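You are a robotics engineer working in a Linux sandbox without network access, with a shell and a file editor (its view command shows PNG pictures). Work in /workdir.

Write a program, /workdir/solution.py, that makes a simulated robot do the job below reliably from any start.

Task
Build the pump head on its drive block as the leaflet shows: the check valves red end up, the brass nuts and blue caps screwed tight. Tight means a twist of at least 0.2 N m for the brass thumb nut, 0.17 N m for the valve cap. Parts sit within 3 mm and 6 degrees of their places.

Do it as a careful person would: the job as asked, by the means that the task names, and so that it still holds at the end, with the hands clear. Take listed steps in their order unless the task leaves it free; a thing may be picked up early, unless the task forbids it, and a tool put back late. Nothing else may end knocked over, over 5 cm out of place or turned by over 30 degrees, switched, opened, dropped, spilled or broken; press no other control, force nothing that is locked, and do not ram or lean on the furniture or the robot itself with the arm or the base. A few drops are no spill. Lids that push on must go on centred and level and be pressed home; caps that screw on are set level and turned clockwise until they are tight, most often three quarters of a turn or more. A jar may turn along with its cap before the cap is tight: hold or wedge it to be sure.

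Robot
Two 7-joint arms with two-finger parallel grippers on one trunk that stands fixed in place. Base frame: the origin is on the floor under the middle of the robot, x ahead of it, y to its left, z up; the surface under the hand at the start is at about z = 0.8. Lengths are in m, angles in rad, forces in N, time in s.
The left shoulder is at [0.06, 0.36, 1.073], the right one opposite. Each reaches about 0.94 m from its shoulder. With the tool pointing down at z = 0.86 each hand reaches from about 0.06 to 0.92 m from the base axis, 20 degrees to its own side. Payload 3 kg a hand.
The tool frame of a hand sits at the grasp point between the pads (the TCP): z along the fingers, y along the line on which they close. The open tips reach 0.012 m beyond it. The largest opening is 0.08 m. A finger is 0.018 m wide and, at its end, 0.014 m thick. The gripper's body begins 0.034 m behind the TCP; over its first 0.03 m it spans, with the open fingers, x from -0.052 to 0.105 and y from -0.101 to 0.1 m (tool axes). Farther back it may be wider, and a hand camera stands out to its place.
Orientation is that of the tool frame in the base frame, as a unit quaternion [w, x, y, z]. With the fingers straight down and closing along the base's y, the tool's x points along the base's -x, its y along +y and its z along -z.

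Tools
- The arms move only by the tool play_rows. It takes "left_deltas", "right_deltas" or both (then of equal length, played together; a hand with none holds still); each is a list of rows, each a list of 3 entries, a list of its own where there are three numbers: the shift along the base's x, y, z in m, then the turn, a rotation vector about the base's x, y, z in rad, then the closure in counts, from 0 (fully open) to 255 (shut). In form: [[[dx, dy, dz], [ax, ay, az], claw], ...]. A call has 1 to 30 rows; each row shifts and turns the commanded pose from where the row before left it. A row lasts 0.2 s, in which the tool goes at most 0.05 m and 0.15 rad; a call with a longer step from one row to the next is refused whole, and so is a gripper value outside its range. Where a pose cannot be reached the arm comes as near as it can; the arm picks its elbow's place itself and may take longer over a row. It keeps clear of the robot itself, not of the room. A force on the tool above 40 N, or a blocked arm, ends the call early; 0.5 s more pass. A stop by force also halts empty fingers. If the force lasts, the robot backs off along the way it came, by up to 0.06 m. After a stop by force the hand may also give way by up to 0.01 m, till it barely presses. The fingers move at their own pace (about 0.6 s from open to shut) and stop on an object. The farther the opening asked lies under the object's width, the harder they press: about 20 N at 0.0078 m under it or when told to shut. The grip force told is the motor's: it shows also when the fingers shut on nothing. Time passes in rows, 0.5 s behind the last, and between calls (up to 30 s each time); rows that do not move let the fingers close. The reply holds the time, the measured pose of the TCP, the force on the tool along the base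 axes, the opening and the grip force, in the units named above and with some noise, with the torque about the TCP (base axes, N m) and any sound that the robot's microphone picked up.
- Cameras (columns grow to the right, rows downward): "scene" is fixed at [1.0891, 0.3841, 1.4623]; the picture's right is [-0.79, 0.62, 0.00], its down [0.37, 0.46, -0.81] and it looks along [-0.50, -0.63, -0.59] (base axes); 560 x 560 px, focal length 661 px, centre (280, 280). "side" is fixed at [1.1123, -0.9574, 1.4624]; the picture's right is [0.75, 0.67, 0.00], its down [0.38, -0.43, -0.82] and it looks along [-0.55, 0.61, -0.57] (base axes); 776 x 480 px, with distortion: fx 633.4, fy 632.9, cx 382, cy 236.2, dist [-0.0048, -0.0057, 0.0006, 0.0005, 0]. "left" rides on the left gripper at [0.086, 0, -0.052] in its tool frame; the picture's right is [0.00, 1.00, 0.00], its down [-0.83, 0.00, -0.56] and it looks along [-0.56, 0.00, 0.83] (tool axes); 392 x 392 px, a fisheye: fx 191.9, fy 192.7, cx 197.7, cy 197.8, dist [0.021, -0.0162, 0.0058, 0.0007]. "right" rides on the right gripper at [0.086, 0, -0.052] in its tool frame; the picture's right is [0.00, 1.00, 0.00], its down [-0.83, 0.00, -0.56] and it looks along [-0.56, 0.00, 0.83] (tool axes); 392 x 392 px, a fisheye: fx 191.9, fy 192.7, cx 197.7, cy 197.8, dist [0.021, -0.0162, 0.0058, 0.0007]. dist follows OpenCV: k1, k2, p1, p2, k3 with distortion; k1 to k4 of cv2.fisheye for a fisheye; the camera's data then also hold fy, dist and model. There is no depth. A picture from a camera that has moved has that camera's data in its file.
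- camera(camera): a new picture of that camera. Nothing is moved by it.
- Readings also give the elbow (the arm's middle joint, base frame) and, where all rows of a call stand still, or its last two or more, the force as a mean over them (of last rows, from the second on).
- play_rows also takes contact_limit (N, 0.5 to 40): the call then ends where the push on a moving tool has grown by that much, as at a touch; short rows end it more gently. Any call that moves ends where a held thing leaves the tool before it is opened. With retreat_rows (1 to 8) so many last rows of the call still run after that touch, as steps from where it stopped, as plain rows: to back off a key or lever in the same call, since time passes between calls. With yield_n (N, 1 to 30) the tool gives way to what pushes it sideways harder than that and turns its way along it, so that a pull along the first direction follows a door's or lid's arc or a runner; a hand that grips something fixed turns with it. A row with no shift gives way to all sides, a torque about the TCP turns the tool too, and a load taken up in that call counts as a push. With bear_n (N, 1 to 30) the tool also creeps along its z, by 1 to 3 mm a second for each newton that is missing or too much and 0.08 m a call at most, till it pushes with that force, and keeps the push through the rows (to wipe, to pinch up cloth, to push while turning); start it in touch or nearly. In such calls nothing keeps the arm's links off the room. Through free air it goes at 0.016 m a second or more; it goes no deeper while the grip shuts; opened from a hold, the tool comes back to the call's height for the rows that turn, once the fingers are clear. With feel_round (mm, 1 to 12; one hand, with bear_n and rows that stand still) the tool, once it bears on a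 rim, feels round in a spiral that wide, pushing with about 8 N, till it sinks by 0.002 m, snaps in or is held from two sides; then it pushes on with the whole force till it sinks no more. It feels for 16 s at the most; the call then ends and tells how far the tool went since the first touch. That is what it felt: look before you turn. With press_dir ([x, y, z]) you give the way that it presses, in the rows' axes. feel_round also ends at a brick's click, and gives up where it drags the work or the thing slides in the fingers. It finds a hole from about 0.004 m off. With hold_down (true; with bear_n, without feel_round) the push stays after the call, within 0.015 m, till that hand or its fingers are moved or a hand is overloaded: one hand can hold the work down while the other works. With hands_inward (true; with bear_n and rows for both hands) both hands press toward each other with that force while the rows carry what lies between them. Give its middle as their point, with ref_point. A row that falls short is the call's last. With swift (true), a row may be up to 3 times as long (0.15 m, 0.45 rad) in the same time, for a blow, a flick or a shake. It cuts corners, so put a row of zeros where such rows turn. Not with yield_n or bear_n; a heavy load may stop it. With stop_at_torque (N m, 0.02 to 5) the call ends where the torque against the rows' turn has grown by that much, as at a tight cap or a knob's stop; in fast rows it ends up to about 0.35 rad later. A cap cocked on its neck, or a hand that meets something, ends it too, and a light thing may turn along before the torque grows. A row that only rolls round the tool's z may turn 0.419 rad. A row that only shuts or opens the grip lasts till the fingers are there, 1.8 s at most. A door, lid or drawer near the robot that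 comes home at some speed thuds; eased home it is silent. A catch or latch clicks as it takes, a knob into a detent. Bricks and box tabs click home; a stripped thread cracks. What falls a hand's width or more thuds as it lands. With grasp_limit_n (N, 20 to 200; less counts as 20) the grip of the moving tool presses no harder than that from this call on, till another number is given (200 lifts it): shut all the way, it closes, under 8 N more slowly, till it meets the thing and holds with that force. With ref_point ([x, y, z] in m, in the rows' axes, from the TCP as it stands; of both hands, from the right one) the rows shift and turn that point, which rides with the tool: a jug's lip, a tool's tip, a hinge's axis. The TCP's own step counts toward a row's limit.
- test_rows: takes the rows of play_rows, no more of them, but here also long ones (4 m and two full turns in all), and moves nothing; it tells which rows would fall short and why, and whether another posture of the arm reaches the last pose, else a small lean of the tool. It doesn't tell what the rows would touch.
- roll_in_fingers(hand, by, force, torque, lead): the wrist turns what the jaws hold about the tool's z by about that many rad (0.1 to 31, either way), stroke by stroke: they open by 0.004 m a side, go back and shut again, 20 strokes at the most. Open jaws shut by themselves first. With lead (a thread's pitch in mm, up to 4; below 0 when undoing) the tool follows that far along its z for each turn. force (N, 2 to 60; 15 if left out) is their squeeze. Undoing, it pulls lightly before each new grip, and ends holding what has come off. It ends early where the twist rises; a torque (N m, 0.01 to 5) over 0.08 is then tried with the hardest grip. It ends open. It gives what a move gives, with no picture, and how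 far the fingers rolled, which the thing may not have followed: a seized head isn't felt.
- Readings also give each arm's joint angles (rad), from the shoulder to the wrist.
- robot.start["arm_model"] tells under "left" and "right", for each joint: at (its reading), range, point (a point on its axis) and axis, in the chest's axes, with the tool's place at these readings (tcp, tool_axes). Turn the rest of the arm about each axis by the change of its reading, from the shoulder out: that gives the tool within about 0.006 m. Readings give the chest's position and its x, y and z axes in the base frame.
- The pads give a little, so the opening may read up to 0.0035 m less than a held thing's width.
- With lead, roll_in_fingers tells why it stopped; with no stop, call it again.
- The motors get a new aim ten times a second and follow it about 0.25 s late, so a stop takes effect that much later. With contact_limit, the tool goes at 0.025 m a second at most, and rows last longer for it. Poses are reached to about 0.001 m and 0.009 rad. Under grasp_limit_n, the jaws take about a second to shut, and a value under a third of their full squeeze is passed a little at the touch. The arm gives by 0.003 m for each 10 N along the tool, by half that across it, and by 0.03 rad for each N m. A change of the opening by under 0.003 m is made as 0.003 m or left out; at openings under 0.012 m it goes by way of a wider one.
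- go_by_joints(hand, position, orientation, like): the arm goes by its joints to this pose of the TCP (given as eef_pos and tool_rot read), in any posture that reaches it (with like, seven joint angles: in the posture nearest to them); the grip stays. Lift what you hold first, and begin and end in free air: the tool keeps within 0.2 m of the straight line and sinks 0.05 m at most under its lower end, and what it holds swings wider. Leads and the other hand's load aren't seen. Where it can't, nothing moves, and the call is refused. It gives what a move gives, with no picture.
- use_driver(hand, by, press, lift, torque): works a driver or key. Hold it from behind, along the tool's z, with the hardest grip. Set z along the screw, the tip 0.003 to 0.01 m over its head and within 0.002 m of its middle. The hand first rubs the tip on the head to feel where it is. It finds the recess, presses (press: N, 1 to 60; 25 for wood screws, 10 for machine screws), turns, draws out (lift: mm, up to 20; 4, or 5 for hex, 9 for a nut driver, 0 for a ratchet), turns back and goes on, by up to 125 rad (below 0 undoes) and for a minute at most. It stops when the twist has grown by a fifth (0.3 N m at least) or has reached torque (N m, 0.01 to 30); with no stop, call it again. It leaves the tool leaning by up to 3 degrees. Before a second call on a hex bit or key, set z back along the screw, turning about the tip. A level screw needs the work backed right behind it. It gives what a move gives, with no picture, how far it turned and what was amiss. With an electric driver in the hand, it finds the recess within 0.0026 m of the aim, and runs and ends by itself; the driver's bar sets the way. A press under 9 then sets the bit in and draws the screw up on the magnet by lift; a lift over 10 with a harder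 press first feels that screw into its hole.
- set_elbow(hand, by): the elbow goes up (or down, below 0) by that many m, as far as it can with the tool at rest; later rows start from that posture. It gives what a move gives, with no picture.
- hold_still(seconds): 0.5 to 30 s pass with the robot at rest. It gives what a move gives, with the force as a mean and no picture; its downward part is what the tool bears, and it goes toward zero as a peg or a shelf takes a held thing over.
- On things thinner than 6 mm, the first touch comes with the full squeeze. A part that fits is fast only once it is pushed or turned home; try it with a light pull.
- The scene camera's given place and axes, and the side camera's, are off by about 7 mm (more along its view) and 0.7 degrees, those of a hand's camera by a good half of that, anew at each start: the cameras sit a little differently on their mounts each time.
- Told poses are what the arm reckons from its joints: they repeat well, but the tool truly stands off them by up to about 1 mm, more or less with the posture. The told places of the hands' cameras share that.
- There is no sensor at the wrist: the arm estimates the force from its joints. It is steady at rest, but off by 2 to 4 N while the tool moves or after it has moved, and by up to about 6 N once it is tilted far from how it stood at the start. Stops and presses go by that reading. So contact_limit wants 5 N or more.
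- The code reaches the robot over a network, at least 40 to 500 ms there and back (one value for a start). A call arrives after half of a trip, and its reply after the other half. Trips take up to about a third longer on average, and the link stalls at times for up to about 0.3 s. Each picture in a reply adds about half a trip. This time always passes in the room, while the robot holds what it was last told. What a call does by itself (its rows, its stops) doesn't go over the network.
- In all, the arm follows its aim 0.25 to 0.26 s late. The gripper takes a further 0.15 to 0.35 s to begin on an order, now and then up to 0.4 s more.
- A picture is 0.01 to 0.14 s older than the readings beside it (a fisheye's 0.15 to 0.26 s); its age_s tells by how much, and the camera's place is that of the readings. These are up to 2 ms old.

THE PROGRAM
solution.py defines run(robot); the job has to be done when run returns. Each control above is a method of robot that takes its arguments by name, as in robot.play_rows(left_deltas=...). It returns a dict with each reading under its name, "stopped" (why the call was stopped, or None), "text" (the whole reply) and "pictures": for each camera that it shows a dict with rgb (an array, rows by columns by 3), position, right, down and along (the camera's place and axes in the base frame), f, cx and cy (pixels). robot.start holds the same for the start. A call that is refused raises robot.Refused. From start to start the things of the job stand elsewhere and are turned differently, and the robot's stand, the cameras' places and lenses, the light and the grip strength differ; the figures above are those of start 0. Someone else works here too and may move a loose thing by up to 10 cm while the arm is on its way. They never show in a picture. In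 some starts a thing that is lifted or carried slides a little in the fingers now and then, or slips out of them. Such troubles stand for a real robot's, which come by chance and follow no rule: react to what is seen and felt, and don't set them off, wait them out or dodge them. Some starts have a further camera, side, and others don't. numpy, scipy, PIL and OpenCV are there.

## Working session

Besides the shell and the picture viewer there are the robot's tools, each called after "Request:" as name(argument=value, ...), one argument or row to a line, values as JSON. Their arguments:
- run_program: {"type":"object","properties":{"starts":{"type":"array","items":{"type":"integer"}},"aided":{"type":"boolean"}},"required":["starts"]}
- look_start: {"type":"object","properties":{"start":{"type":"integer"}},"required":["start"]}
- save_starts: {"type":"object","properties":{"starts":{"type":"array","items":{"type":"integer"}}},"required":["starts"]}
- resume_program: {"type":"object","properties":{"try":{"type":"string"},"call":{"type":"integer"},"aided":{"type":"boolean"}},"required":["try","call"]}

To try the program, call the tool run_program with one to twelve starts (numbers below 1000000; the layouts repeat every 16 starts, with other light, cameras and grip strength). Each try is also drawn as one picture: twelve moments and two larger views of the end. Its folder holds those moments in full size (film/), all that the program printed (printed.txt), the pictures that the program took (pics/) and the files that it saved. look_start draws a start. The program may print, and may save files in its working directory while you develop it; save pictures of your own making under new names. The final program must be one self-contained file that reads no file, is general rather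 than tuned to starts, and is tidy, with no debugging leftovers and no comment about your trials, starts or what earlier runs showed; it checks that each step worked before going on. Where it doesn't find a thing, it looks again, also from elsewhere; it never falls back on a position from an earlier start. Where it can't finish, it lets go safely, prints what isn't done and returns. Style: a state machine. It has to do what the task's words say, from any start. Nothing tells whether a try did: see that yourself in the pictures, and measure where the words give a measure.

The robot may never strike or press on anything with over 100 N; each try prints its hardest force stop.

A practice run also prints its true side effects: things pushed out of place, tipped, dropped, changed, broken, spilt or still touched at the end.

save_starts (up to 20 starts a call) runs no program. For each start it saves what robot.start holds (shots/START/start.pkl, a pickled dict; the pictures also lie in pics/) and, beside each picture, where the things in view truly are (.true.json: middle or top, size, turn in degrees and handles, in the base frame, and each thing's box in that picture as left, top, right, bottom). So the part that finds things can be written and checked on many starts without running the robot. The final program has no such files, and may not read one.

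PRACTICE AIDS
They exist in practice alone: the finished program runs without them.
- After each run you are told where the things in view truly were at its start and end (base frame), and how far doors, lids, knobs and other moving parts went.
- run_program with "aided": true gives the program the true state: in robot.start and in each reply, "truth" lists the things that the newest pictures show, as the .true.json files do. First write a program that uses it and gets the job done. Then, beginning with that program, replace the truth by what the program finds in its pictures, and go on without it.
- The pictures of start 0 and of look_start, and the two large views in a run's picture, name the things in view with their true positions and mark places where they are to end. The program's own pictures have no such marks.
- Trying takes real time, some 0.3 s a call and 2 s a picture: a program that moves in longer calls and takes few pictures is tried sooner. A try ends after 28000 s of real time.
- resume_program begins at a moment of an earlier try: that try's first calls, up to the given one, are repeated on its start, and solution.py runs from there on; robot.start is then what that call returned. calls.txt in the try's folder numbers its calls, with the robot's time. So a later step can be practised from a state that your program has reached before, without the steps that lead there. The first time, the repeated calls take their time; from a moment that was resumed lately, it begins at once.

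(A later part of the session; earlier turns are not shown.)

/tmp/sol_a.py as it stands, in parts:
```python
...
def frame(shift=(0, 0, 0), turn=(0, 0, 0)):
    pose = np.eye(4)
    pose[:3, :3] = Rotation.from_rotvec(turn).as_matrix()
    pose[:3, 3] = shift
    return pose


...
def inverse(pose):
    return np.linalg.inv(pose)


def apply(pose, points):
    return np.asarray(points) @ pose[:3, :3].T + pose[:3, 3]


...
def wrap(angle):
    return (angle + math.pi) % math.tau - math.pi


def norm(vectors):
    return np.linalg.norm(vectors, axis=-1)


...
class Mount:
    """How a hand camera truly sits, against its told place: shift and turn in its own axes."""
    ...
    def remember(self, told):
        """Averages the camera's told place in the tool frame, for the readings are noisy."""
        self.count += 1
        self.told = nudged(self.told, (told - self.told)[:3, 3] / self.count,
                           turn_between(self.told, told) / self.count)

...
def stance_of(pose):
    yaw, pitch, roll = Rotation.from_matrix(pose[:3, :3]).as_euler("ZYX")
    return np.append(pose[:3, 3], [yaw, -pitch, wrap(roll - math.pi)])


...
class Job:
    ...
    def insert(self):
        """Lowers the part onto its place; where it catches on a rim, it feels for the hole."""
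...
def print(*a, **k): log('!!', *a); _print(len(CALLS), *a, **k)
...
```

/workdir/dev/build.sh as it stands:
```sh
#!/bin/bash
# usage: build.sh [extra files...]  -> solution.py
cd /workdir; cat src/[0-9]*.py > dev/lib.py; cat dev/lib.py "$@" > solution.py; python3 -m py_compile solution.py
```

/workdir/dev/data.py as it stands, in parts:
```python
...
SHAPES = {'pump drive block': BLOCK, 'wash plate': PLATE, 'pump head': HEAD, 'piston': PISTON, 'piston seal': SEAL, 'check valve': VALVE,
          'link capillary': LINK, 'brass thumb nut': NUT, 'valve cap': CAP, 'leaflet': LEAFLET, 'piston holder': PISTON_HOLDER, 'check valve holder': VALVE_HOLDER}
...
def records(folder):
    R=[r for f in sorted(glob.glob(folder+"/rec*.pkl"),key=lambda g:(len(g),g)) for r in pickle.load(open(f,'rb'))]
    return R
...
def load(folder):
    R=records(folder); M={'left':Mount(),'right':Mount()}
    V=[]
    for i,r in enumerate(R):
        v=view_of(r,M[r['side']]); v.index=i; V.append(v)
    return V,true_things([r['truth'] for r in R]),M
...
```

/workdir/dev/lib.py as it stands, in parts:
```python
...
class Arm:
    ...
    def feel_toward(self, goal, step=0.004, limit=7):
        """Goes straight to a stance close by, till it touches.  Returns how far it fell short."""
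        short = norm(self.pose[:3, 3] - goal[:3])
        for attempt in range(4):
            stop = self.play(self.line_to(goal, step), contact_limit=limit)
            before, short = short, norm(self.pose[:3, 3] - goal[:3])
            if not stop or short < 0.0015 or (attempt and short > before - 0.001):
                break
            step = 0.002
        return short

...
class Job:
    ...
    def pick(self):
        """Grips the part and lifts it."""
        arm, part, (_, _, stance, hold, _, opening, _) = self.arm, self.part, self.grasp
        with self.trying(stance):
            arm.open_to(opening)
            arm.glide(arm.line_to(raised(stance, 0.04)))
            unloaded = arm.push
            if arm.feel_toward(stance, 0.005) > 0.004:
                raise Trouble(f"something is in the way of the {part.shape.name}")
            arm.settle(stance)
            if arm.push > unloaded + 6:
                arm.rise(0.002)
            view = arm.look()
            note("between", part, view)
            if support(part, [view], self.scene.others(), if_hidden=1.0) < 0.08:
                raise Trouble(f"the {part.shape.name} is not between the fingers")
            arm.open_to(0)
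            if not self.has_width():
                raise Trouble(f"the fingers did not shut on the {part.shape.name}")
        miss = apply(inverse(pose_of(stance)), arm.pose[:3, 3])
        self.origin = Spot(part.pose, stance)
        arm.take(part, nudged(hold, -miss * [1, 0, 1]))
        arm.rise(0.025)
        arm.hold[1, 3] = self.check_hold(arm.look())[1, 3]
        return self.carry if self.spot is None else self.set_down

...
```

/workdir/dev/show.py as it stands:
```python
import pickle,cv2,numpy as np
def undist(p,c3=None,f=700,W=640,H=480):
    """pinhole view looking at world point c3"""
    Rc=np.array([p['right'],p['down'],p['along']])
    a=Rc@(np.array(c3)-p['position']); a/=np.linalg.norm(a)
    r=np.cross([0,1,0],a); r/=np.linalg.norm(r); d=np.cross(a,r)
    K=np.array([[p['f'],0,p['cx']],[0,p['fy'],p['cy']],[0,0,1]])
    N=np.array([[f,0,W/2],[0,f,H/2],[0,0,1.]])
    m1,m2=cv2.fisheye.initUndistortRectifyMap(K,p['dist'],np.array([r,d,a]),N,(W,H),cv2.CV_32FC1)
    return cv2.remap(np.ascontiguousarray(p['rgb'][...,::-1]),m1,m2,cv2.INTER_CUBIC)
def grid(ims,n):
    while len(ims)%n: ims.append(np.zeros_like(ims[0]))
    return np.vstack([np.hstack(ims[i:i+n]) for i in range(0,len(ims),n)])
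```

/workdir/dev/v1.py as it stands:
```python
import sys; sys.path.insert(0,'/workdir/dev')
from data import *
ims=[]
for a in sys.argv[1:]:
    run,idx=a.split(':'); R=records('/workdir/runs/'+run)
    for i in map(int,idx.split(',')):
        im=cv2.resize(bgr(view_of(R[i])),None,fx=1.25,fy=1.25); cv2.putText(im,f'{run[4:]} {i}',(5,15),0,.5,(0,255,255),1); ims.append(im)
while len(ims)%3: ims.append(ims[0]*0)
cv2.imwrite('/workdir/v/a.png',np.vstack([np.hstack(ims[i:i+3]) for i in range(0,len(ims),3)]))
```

```bash
cd /workdir; cat dev/slips.py; cat dev/data.py; ls runs | tr '\n' ' '; df -h /workdir | tail -1
```

```text
import sys,os; sys.path.insert(0,'/workdir/dev')
from data import *
for f in sorted(glob.glob('/workdir/runs/0*/calls.pkl')):
    if f.split('/')[-2][:3]<(sys.argv[1] if len(sys.argv)>1 else '022'): continue
    C=pickle.load(open(f,'rb')); log=open(f[:-9]+'log.txt').read() if os.path.exists(f[:-9]+'log.txt') else ''
    drops={int(l.split()[0]) for l in log.splitlines() if 'DROPPING' in l}
    first=None; out=[]; n=0
    for i,c in enumerate(C):
        r=c['reply']; s=c['side']
        if s+'_grip_width' not in r: continue
        w=r[s+'_grip_width']; rows=c['args'].get(s+'_deltas'); claw=rows[-1][2] if rows else None
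        if c['tag']=='pick' and claw==255 and first is None and w>.002: first=i; n+=1
        elif first is not None and claw is not None and claw<255: first=None
        elif first is not None and w<.002:
            if not any(abs(i+1-d)<=1 for d in drops):
                out.append(f"[{i} pick#{n} {c['tag']} w{C[first]['reply'][s+'_grip_width']*1e3:.0f} +{i-first}c {r['time_s']-C[first]['reply']['time_s']:.0f}s d{(c['pose'][:3,3]-C[first]['pose'][:3,3]).round(2)}]")
            first=None
    if out: print(f.split('/')[-2],n,*out)
import sys,pickle,glob,json,cv2,numpy as np,math
sys.path.insert(0,'/workdir/dev')
from lib import *
from show import grid
import lib; lib.note=lambda *a: None
np.set_printoptions(precision=4,suppress=True,linewidth=170)
SHAPES = {'pump drive block': BLOCK, 'wash plate': PLATE, 'pump head': HEAD, 'piston': PISTON, 'piston seal': SEAL, 'check valve': VALVE,
          'link capillary': LINK, 'brass thumb nut': NUT, 'valve cap': CAP, 'leaflet': LEAFLET, 'piston holder': PISTON_HOLDER, 'check valve holder': VALVE_HOLDER}
def true_things(lists):
    out = {}
    for L in lists:
        for t in L or []:
            if t['name'] in SHAPES:
                out[(t['name'], round(t['centre'][0], 2), round(t['centre'][1], 2))] = Thing(SHAPES[t['name']], upright(*t['centre'][:2], t['foot_top_z'][0], math.radians(t['yaw'])))
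    return list(out.values())
def records(folder):
    R=[r for f in sorted(glob.glob(folder+"/rec*.pkl"),key=lambda g:(len(g),g)) for r in pickle.load(open(f,'rb'))]
    return R
def view_of(r,mount=None):
    p=dict(r['picture'])
    if p['rgb'].ndim<3: p['rgb']=cv2.imdecode(p['rgb'],cv2.IMREAD_COLOR)
    if mount is None: mount=Mount(); mount.correct(r['mount'])
    v=View(p,mount,r['tool'],r['opening']); v.tag=r['tag']; v.side=r['side']; v.rec=r; return v
def load(folder):
    R=records(folder); M={'left':Mount(),'right':Mount()}
    V=[]
    for i,r in enumerate(R):
        v=view_of(r,M[r['side']]); v.index=i; V.append(v)
    return V,true_things([r['truth'] for r in R]),M
def bgr(v): return np.clip((v.picture.pixels*v.picture.gains)[...,::-1],0,255).astype(np.uint8).copy()
def draw(v,things,k=1,col=(0,0,255),im=None):
    if im is None: im=cv2.resize(bgr(v),None,fx=k,fy=k,interpolation=cv2.INTER_CUBIC)
    for t in things:
        P=apply(t.pose,t.shape.outline(apply(inverse(t.pose),v.eye))[0]); P=P[v.shows(P)]
        for u in (v.project(P)+.5)*k-.5: cv2.circle(im,(int(round(u[0]*4)),int(round(u[1]*4))),2,col,-1,shift=2)
    return im
def crop(v,things,centre,half=50,k=4,**kw):
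    u=v.project(centre); x,y=[int(np.clip(c-half,0,392-2*half)) for c in u]
    return draw(v,things,k,**kw)[y*k:(y+2*half)*k,x*k:(x+2*half)*k]
def calibrated(folder):
    V,T,M=load(folder); B=[t for t in T if t.shape is BLOCK][0]
    for side in M:
        b=Thing(BLOCK,B.pose.copy()); vs=[v for v in V if v.side==side and v.tag=='cal']; others=[t for t in T if t is not B]
        fit([b],vs,reach=9,blockers=others,calibrate=True); fit([b],vs,reach=3,blockers=others,calibrate=True)
    return V,T,M
FOLDERS=[f[:-8] for f in sorted(glob.glob('/workdir/runs/00[789]_start*/rec.pkl'))]
002_start4 003_start0 004_start0 005_start0 006_start0 006_start1 006_start6 006_start7 007_start0 007_start6 008_start0 008_start1 008_start2 008_start3 008_start5 008_start7 008_start9 009_start0 010_start0 011_start4 012_start4 013_start0 014_start0 015_start0 016_start0 017_start0 018_start0 019_start0 020_start0 021_start0 022_start1 022_start15 022_start9 023_start1 023_start12 023_start15 024_start0 024_start1 024_start12 024_start13 024_start15 024_start2 024_start3 024_start4 024_start5 024_start6 024_start7 024_start9 025_start0 025_start2 025_start7 025_start9 026_start0 026_start1 026_start10 026_start11 026_start12 026_start13 026_start14 026_start3 026_start4 026_start5 026_start6 026_start8 027_start16 027_start20 027_start26 028_start32 028_start33 028_start35 028_start36 028_start37 028_start38 028_start40 028_start42 028_start43 028_start45 028_start46 028_start47 029_start49 029_start50 029_start51 029_start55 029_start56 029_start57 029_start58 029_start59 029_start60 029_start61 029_start62 029_start63 030_start49 031_start49 032_start55 033_start64 033_start65 033_start66 033_start67 033_start68 033_start69 033_start70 033_start71 033_start72 033_start73 033_start76 033_start79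 /dev/vda        252G  8.6G   73G  11% /
```

```bash
cd /workdir; cat > dev/inhand.py <<'EOF'
"""true jumps of held things relative to the tool"""
import sys,os; sys.path.insert(0,'/workdir/dev')
from data import *
names={v.name:k for k,v in SHAPES.items()}
tot={}
for f in sorted(glob.glob('/workdir/runs/0*/calls.pkl')):
    run=f.split('/')[-2]
    if run[:3]<(sys.argv[1] if len(sys.argv)>1 else '026'): continue
    C=pickle.load(open(f,'rb')); prev=None
    for i,c in enumerate(C):
        if not c['held'] or c['tag'] not in('pick','carry','set_down','insert'): prev=None; continue
        nm=c['held'][0]; T=[t for t in c['reply'].get('truth') or [] if t['name']==names[nm]]
        if not T: continue
        shape=SHAPES[names[nm]]; bel=c['pose']@c['held'][1]; mid=apply(bel,shape.middle)
        t=min(T,key=lambda t:norm(np.subtract(t['centre'],mid)))
        if norm(np.subtract(t['centre'],mid))>.03: prev=None; continue
        if c['args'].get('contact_limit') or c['args'].get('bear_n'): prev=None; continue
        loc=apply(inverse(c['pose']),t['centre']); st=stance_of(c['pose'])
        dy=math.degrees(wrap(math.radians(t['yaw'])-st[3])); tl=t['tilt']
        cur=(loc,dy,tl,st[4],st[5])
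        if prev is None: tot[nm]=tot.get(nm,0)+1
        if prev is not None and abs(prev[3]-cur[3])<.03 and abs(prev[4]-cur[4])<.03:
            d=(loc-prev[0])*1e3; a=(dy-prev[1]+180)%360-180
            if norm(d)>1.6 or abs(a)>2.2 or abs(tl-prev[2])>2:
                print(run,i,c['tag'],nm,'d',d.round(1),'yaw',round(a),'tilt',prev[2],tl,'w',c['reply'].get(c['side']+'_grip_width'))
        prev=cur
print(tot)
EOF
export OMP_NUM_THREADS=1; timeout 500 python dev/inhand.py 026
```

```text
026_start1 214 set_down piston seal d [ 0.2  1.4 -0.9] yaw -1 tilt 0 0 w 0.0127
026_start10 412 pick valve cap d [ 0.3 -0.4  0.1] yaw -13 tilt 0 0 w 0.022
026_start11 199 carry wash plate d [-2.2 -1.2 -0.4] yaw 0 tilt 0 0 w 0.0317
026_start11 238 carry piston seal d [-0.7 -2.3  0.1] yaw -1 tilt 0 0 w 0.0129
026_start11 333 carry pump head d [-1.8 -1.6  0.2] yaw 0 tilt 0 0 w 0.032
026_start13 125 carry piston d [ 0.9 -0.   1.2] yaw -10 tilt 1 1 w 0.0128
026_start13 159 carry wash plate d [ 0.4 -0.9  3.9] yaw -1 tilt 0 0 w 0.0311
026_start4 166 carry wash plate d [-0.3 -1.6 -0.2] yaw 0 tilt 0 0 w 0.0316
028_start32 133 set_down piston d [ 0.2 -0.2 -0. ] yaw -31 tilt 90 90 w 0.0127
028_start36 138 set_down piston d [-0.2  0.7 -0.2] yaw -11 tilt 90 90 w 0.0128
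028_start40 509 carry pump head d [-1. -1.  1.] yaw 0 tilt 0 0 w 0.032
028_start45 636 set_down brass thumb nut d [0.5 0.7 3.5] yaw -1 tilt 0 1 w 0.0246
028_start46 607 set_down check valve d [0.1 0.6 0.2] yaw 16 tilt 0 0 w 0.009
028_start46 1126 set_down link capillary d [-0.6  0.5 -1.6] yaw -1 tilt 70 72 w 0.0118
029_start56 285 carry pump head d [-1.2 -1.1  0.6] yaw -1 tilt 0 0 w 0.032
029_start59 927 carry brass thumb nut d [-0.5  0.   0.2] yaw 5 tilt 0 0 w 0.0251
029_start59 1632 set_down link capillary d [-0.4  0.9  1.1] yaw -2 tilt 0 3 w 0.0118
029_start60 611 carry brass thumb nut d [ 0.   0.3 -0.1] yaw -4 tilt 0 0 w 0.0252
029_start60 1276 carry link capillary d [ 0.7  0.5 -0.7] yaw -6 tilt 0 0 w 0.0613
029_start61 538 carry brass thumb nut d [-0.9  1.4  1. ] yaw 0 tilt 0 1 w 0.0252
029_start61 1210 set_down link capillary d [-0.2  1.   1.6] yaw 0 tilt 90 90 w 0.0115
029_start63 713 carry brass thumb nut d [0.8 0.3 0.2] yaw -5 tilt 0 0 w 0.0251
033_start67 271 set_down piston seal d [-1.   0.   1.8] yaw 0 tilt 0 0 w 0.0125
033_start67 783 carry brass thumb nut d [-0.8 -0.1  2.2] yaw -1 tilt 0 0 w 0.0248
033_start67 1472 carry link capillary d [ 0.4 -0.4  1. ] yaw -7 tilt 0 0 w 0.0617
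033_start69 252 carry piston seal d [0.2 0.1 0.2] yaw 8 tilt 0 0 w 0.013
033_start69 691 carry brass thumb nut d [0.2 0.5 0. ] yaw -5 tilt 0 0 w 0.0248
033_start69 1319 set_down link capillary d [-0.   0.4  0.5] yaw -6 tilt 0 0 w 0.0615
033_start72 221 carry piston seal d [-0.2 -0.2 -0. ] yaw -28 tilt 0 0 w 0.0132
{'piston': 203, 'wash plate': 95, 'piston seal': 166, 'pump head': 113, 'brass thumb nut': 149, 'check valve': 161, 'valve cap': 165, 'link capillary': 97}
```

```bash
cd /workdir; for r in runs/02[89]_* runs/033_*; do awk -v r=$(basename $r) '/INSERT/{p=$4" "$5" "$6} / insert /{ins=$3} / felt /{print r, $1, p, "ins",ins, "felt", $3, $4, $(NF-1), $NF}' $r/log.txt; done | sed 's/@\[.*ins/ ins/' | cut -c1-150; python - <<'EOF'
import pickle
C=pickle.load(open('/workdir/runs/033_start67/calls.pkl','rb'))
for i in (1480,1481,1625,1626,1642,1643,1644,1645,1646,1647,1648,1649,1650,1651):
    print(i,C[i]['tag'],{k:v for k,v in C[i]['args'].items() if 'deltas' not in k}); print('   ',C[i]['reply']['text'][:420].replace('\n',' | '))
EOF
```

```text
029_start55 302 pump head ins 0.1021 felt 0.0680 -3.8000 yaw14 tilt0>
029_start57 1271 link capillary ins 0.1288 felt 0.1221 0.9000 yaw-117 tilt0>
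029_start60 1289 link capillary ins 0.1297 felt 0.1284 9.1000 yaw108 tilt9>
029_start62 586 brass thumb nut ins 0.1026 felt 0.1023 9.6000 yaw-169 tilt0>
029_start62 925 valve cap ins 0.1092 felt 0.1091 3.1000 yaw14 tilt0>
029_start63 724 brass thumb nut ins 0.1025 felt 0.1024 0.4000 yaw69 tilt0>
033_start64 788 valve cap ins 0.1093 felt 0.1090 0.5000 yaw-15 tilt0>
033_start67 563 brass thumb nut ins 0.1025 felt 0.1024 1.9000 yaw-171 tilt0>
033_start67 1152 valve cap ins 0.1095 felt 0.1085 9.2000 yaw-102 tilt0>
033_start67 1482 link capillary ins 0.1312 felt 0.1274 10.1000 yaw95 tilt23>
033_start67 1627 link capillary ins 0.1302 felt 0.1281 0.6000 yaw114 tilt2>
033_start68 594 brass thumb nut ins 0.1028 felt 0.1022 0.3000 yaw14 tilt0>
033_start71 996 valve cap ins 0.1096 felt 0.1094 2.1000 yaw12 tilt0>
033_start76 1123 valve cap ins 0.1091 felt 0.1088 0.1000 yaw9 tilt0>
1480 insert {'contact_limit': 7}
    time_s: 2355.5 | left_eef_pos: [0.4597, 0.5501, 1.1801] | left_tool_rot: [0.002, 0.003, 1.0, 0.0] | left_force: [-0.7, 2.0, -2.0] | left_ft_torque: [-0.25, 0.07, -0.01] | left_grip_width: 0.0799 | left_gripper_force: 0.0 | left_joint angles: [0.009, -0.407, -0.382, 2.18, -0.152, 1.342, -0.314] | left_elbow: [0.0051, 0.3911, 1.393] | right_eef_pos: [0.65, -0.1937, 0.9567] | right_tool_rot: [0.002, -0.151, 0.989, 0.0] | right_force: [-0.5, 
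1481 insert {'bear_n': 8, 'press_dir': [0, 0, -1], 'feel_round': 3}
    time_s: 2372.3 | left_eef_pos: [0.4597, 0.5501, 1.1801] | left_tool_rot: [0.002, 0.003, 1.0, 0.0] | left_force: [-1.3, 2.6, -1.3] | left_mean force: [-0.9, 2.28, -1.82] | left_ft_torque: [-0.38, -0.1, -0.01] | left_grip_width: 0.0799 | left_gripper_force: 0.0 | left_joint angles: [0.009, -0.407, -0.382, 2.18, -0.152, 1.342, -0.316] | left_elbow: [0.0051, 0.3911, 1.393] | right_eef_pos: [0.6494, -0.195, 0.9529] | right_tool_rot: [0.003, -0
1625 insert {'contact_limit': 7}
    time_s: 2633.9 | left_eef_pos: [0.4604, 0.5495, 1.18] | left_tool_rot: [0.0, 0.0, 1.0, -0.003] | left_force: [-1.2, 1.3, -3.3] | left_ft_torque: [-0.23, -0.08, -0.02] | left_grip_width: 0.0799 | left_gripper_force: 0.1 | left_joint angles: [0.026, -0.405, -0.396, 2.175, -0.152, 1.347, -0.307] | left_elbow: [0.007, 0.3931, 1.393] | right_eef_pos: [0.6504, -0.1939, 0.9554] | right_tool_rot: [-0.002, -0.149, 0.989, 0.001] | right_force: [-2.
1626 insert {'bear_n': 8, 'press_dir': [0, 0, -1], 'feel_round': 3}
    time_s: 2644.8 | left_eef_pos: [0.4606, 0.5496, 1.1799] | left_tool_rot: [0.0, 0.0, 1.0, -0.003] | left_force: [-1.5, 2.3, -2.7] | left_mean force: [-1.3, 1.8, -2.95] | left_ft_torque: [-0.44, -0.14, -0.11] | left_grip_width: 0.0799 | left_gripper_force: 0.1 | left_joint angles: [0.026, -0.405, -0.396, 2.175, -0.152, 1.347, -0.307] | left_elbow: [0.007, 0.3931, 1.393] | right_eef_pos: [0.6471, -0.1927, 0.9533] | right_tool_rot: [0.004, -0
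1642 push_home {}
    time_s: 2663.3 | left_eef_pos: [0.4608, 0.5496, 1.1799] | left_tool_rot: [0.0, 0.0, 1.0, -0.003] | left_force: [-1.4, 1.3, -1.4] | left_ft_torque: [-0.17, -0.07, -0.14] | left_grip_width: 0.0799 | left_gripper_force: 0.1 | left_joint angles: [0.026, -0.403, -0.396, 2.173, -0.152, 1.347, -0.307] | left_elbow: [0.0071, 0.393, 1.3941] | right_eef_pos: [0.6501, -0.1937, 0.9673] | right_tool_rot: [0.002, -0.118, 0.993, 0.0] | right_force: [1.1
1643 push_home {}
    time_s: 2664.2 | left_eef_pos: [0.4607, 0.5497, 1.18] | left_tool_rot: [0.0, 0.0, 1.0, -0.003] | left_force: [-1.5, 1.5, -1.3] | left_ft_torque: [-0.18, -0.08, -0.14] | left_grip_width: 0.0799 | left_gripper_force: 0.2 | left_joint angles: [0.026, -0.403, -0.396, 2.173, -0.152, 1.347, -0.307] | left_elbow: [0.0071, 0.393, 1.3941] | right_eef_pos: [0.6508, -0.1933, 0.9671] | right_tool_rot: [0.002, -0.117, 0.993, 0.003] | right_force: [1.0
1644 push_home {}
    time_s: 2665.0 | left_eef_pos: [0.4606, 0.5498, 1.18] | left_tool_rot: [0.0, 0.0, 1.0, -0.003] | left_force: [-1.4, 1.5, -1.5] | left_ft_torque: [-0.2, -0.08, -0.15] | left_grip_width: 0.0799 | left_gripper_force: 0.1 | left_joint angles: [0.026, -0.403, -0.396, 2.173, -0.152, 1.347, -0.307] | left_elbow: [0.0071, 0.393, 1.3941] | right_eef_pos: [0.6513, -0.1916, 0.9661] | right_tool_rot: [0.003, -0.117, 0.993, 0.007] | right_force: [1.4,
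1645 push_home {}
    time_s: 2666.4 | left_eef_pos: [0.4606, 0.5497, 1.18] | left_tool_rot: [0.0, 0.0, 1.0, -0.003] | left_force: [-1.7, 1.5, -1.2] | left_ft_torque: [-0.19, -0.06, -0.14] | left_grip_width: 0.0799 | left_gripper_force: 0.1 | left_joint angles: [0.026, -0.403, -0.396, 2.173, -0.152, 1.347, -0.307] | left_elbow: [0.0071, 0.393, 1.3941] | right_eef_pos: [0.6514, -0.1928, 0.961] | right_tool_rot: [0.003, -0.118, 0.993, 0.0] | right_force: [1.3, -
1646 push_home {}
    time_s: 2667.2 | left_eef_pos: [0.4605, 0.55, 1.1801] | left_tool_rot: [0.0, 0.0, 1.0, -0.003] | left_force: [-1.5, 1.5, -1.3] | left_ft_torque: [-0.17, -0.05, -0.15] | left_grip_width: 0.0799 | left_gripper_force: 0.1 | left_joint angles: [0.026, -0.403, -0.396, 2.173, -0.152, 1.347, -0.307] | left_elbow: [0.0071, 0.393, 1.3941] | right_eef_pos: [0.6515, -0.1928, 0.9608] | right_tool_rot: [0.004, -0.117, 0.993, -0.001] | right_force: [-0
1647 push_home {}
    time_s: 2668.1 | left_eef_pos: [0.4604, 0.5501, 1.1801] | left_tool_rot: [0.0, 0.0, 1.0, -0.003] | left_force: [-1.5, 1.5, -1.1] | left_ft_torque: [-0.18, -0.05, -0.14] | left_grip_width: 0.0799 | left_gripper_force: 0.0 | left_joint angles: [0.026, -0.403, -0.396, 2.173, -0.152, 1.347, -0.307] | left_elbow: [0.0071, 0.393, 1.3941] | right_eef_pos: [0.6518, -0.1927, 0.9605] | right_tool_rot: [0.005, -0.115, 0.993, 0.0] | right_force: [-0.
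1648 push_home {}
    time_s: 2668.9 | left_eef_pos: [0.4603, 0.5501, 1.1801] | left_tool_rot: [0.0, 0.0, 1.0, -0.003] | left_force: [-1.5, 1.5, -1.3] | left_ft_torque: [-0.19, -0.05, -0.14] | left_grip_width: 0.0799 | left_gripper_force: 0.0 | left_joint angles: [0.026, -0.403, -0.396, 2.173, -0.152, 1.347, -0.307] | left_elbow: [0.0071, 0.393, 1.3941] | right_eef_pos: [0.6516, -0.1927, 0.9604] | right_tool_rot: [0.007, -0.115, 0.993, -0.002] | right_force: [
1649 inspect {}
    time_s: 2670.5 | left_eef_pos: [0.461, 0.5499, 1.1799] | left_tool_rot: [0.0, 0.0, 1.0, -0.003] | left_force: [-1.2, 1.7, -1.1] | left_mean force: [-1.16, 1.75, -1.11] | left_ft_torque: [-0.2, 0.01, -0.12] | left_grip_width: 0.0799 | left_gripper_force: 0.0 | left_joint angles: [0.026, -0.403, -0.396, 2.173, -0.152, 1.347, -0.307] | left_elbow: [0.0071, 0.393, 1.3941] | right_eef_pos: [0.6483, -0.1918, 0.9761] | right_tool_rot: [-0.001, -
1650 inspect {}
    time_s: 2671.8 | left_eef_pos: [0.461, 0.55, 1.1799] | left_tool_rot: [0.0, 0.0, 1.0, -0.003] | left_force: [-1.2, 1.7, -1.1] | left_mean force: [-1.18, 1.77, -1.12] | left_ft_torque: [-0.2, 0.0, -0.12] | left_grip_width: 0.0799 | left_gripper_force: 0.1 | left_joint angles: [0.026, -0.403, -0.396, 2.173, -0.152, 1.347, -0.307] | left_elbow: [0.0071, 0.393, 1.3941] | right_eef_pos: [0.6494, -0.1939, 0.9782] | right_tool_rot: [-0.001, -0.1
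1651 inspect {}
    time_s: 2673.0 | left_eef_pos: [0.461, 0.55, 1.1799] | left_tool_rot: [0.0, 0.0, 1.0, -0.003] | left_force: [-1.0, 1.8, -1.2] | left_mean force: [-1.16, 1.74, -1.1] | left_ft_torque: [-0.21, 0.02, -0.12] | left_grip_width: 0.0799 | left_gripper_force: 0.0 | left_joint angles: [0.026, -0.403, -0.396, 2.173, -0.152, 1.347, -0.307] | left_elbow: [0.0071, 0.393, 1.3941] | right_eef_pos: [0.6494, -0.1939, 0.9782] | right_tool_rot: [-0.001, -0.
```

```bash
cd /workdir; export OMP_NUM_THREADS=1; timeout 100 python dev/v1.py 033_start67:297,298,299,342,343,345
```

```text
(no output)
```

View /workdir/v/a.png

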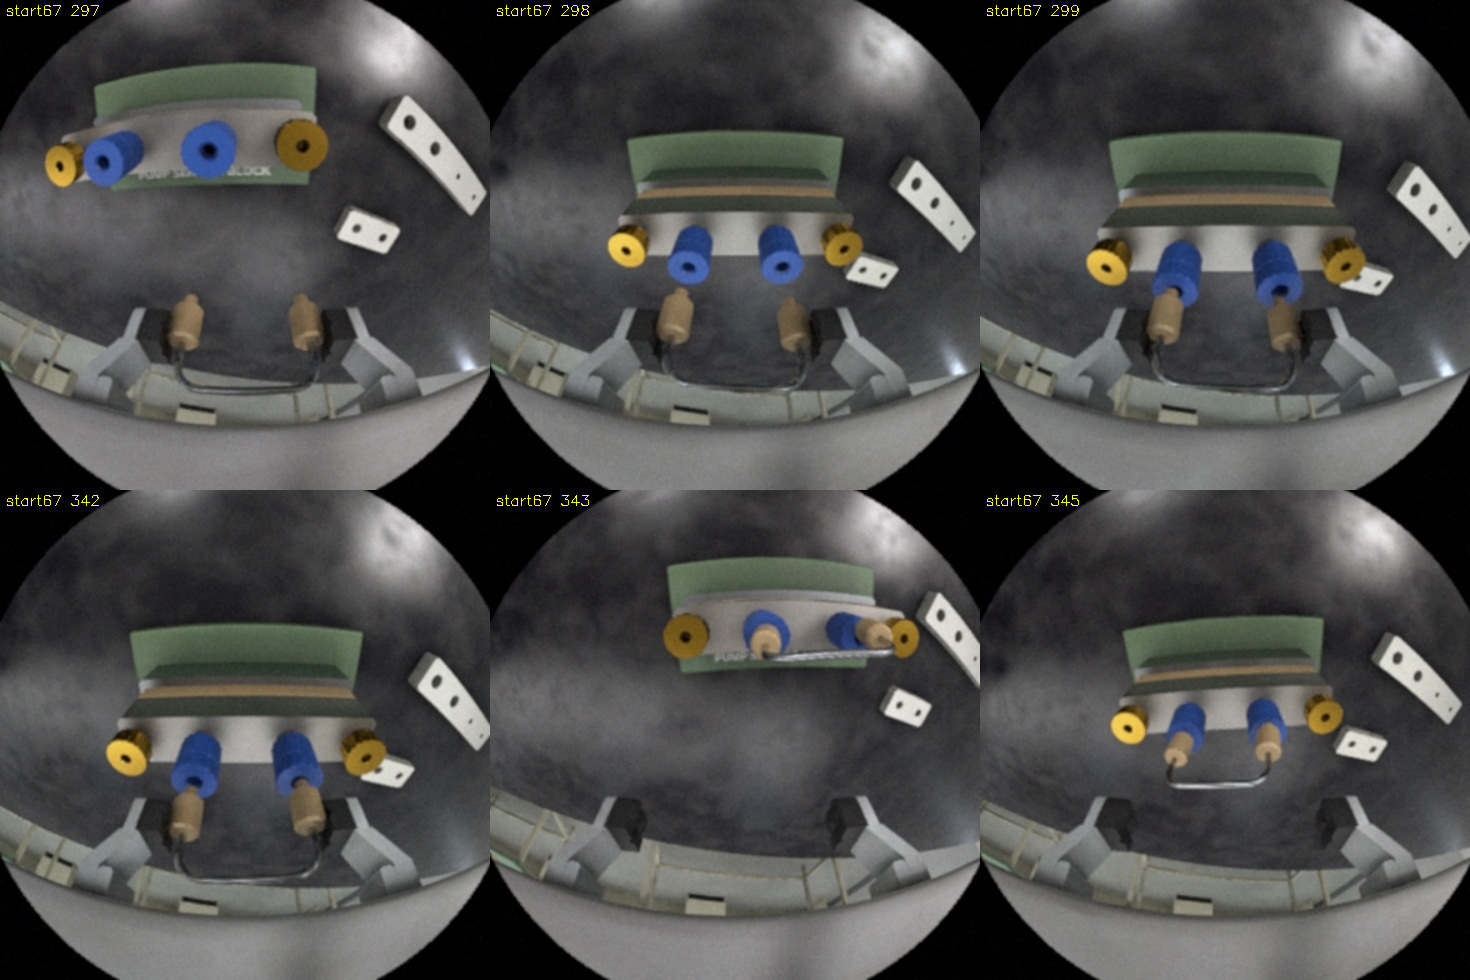

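```bash
cd /workdir; dev/build.sh dev/rec.py; cat > dev/y1.py <<'EOF'
"""collects in-hand views of held parts with truth -> /tmp/held.pkl"""
import sys,os; sys.path.insert(0,'/workdir/dev')
from data import *
names={v.name:k for k,v in SHAPES.items()}
out=[]
for d in sorted(glob.glob('/workdir/runs/0*/')):
    run=d.split('/')[-2]
    if run[:3]<'028' or not glob.glob(d+'rec*.pkl'): continue
    R=records(d); M={'left':Mount(),'right':Mount()}
    for i,r in enumerate(R):
        p=r['picture']; told=frame(p['position']); l,_,rr=np.linalg.svd(np.array([p[k] for k in('right','down','along')]).T); told[:3,:3]=l@rr
        M[r['side']].remember(inverse(r['tool'])@told)
        if r['held'] and r['tag'] in('pick','carry','insert'):
            T=[t for t in r['truth'] or [] if t['name']==names[r['held'][0]]]
            out.append(dict(run=run,i=i,r={k:v for k,v in r.items() if k!='truth'},told=M[r['side']].told.copy(),T=T))
pickle.dump(out,open('/tmp/held.pkl','wb')); print(len(out))
EOF
export OMP_NUM_THREADS=1; timeout 550 python dev/y1.py; ls -la /tmp/held.pkl
```

```text
1924
-rw-r--r-- 1 agent agent 387125183 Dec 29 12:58 /tmp/held.pkl
```

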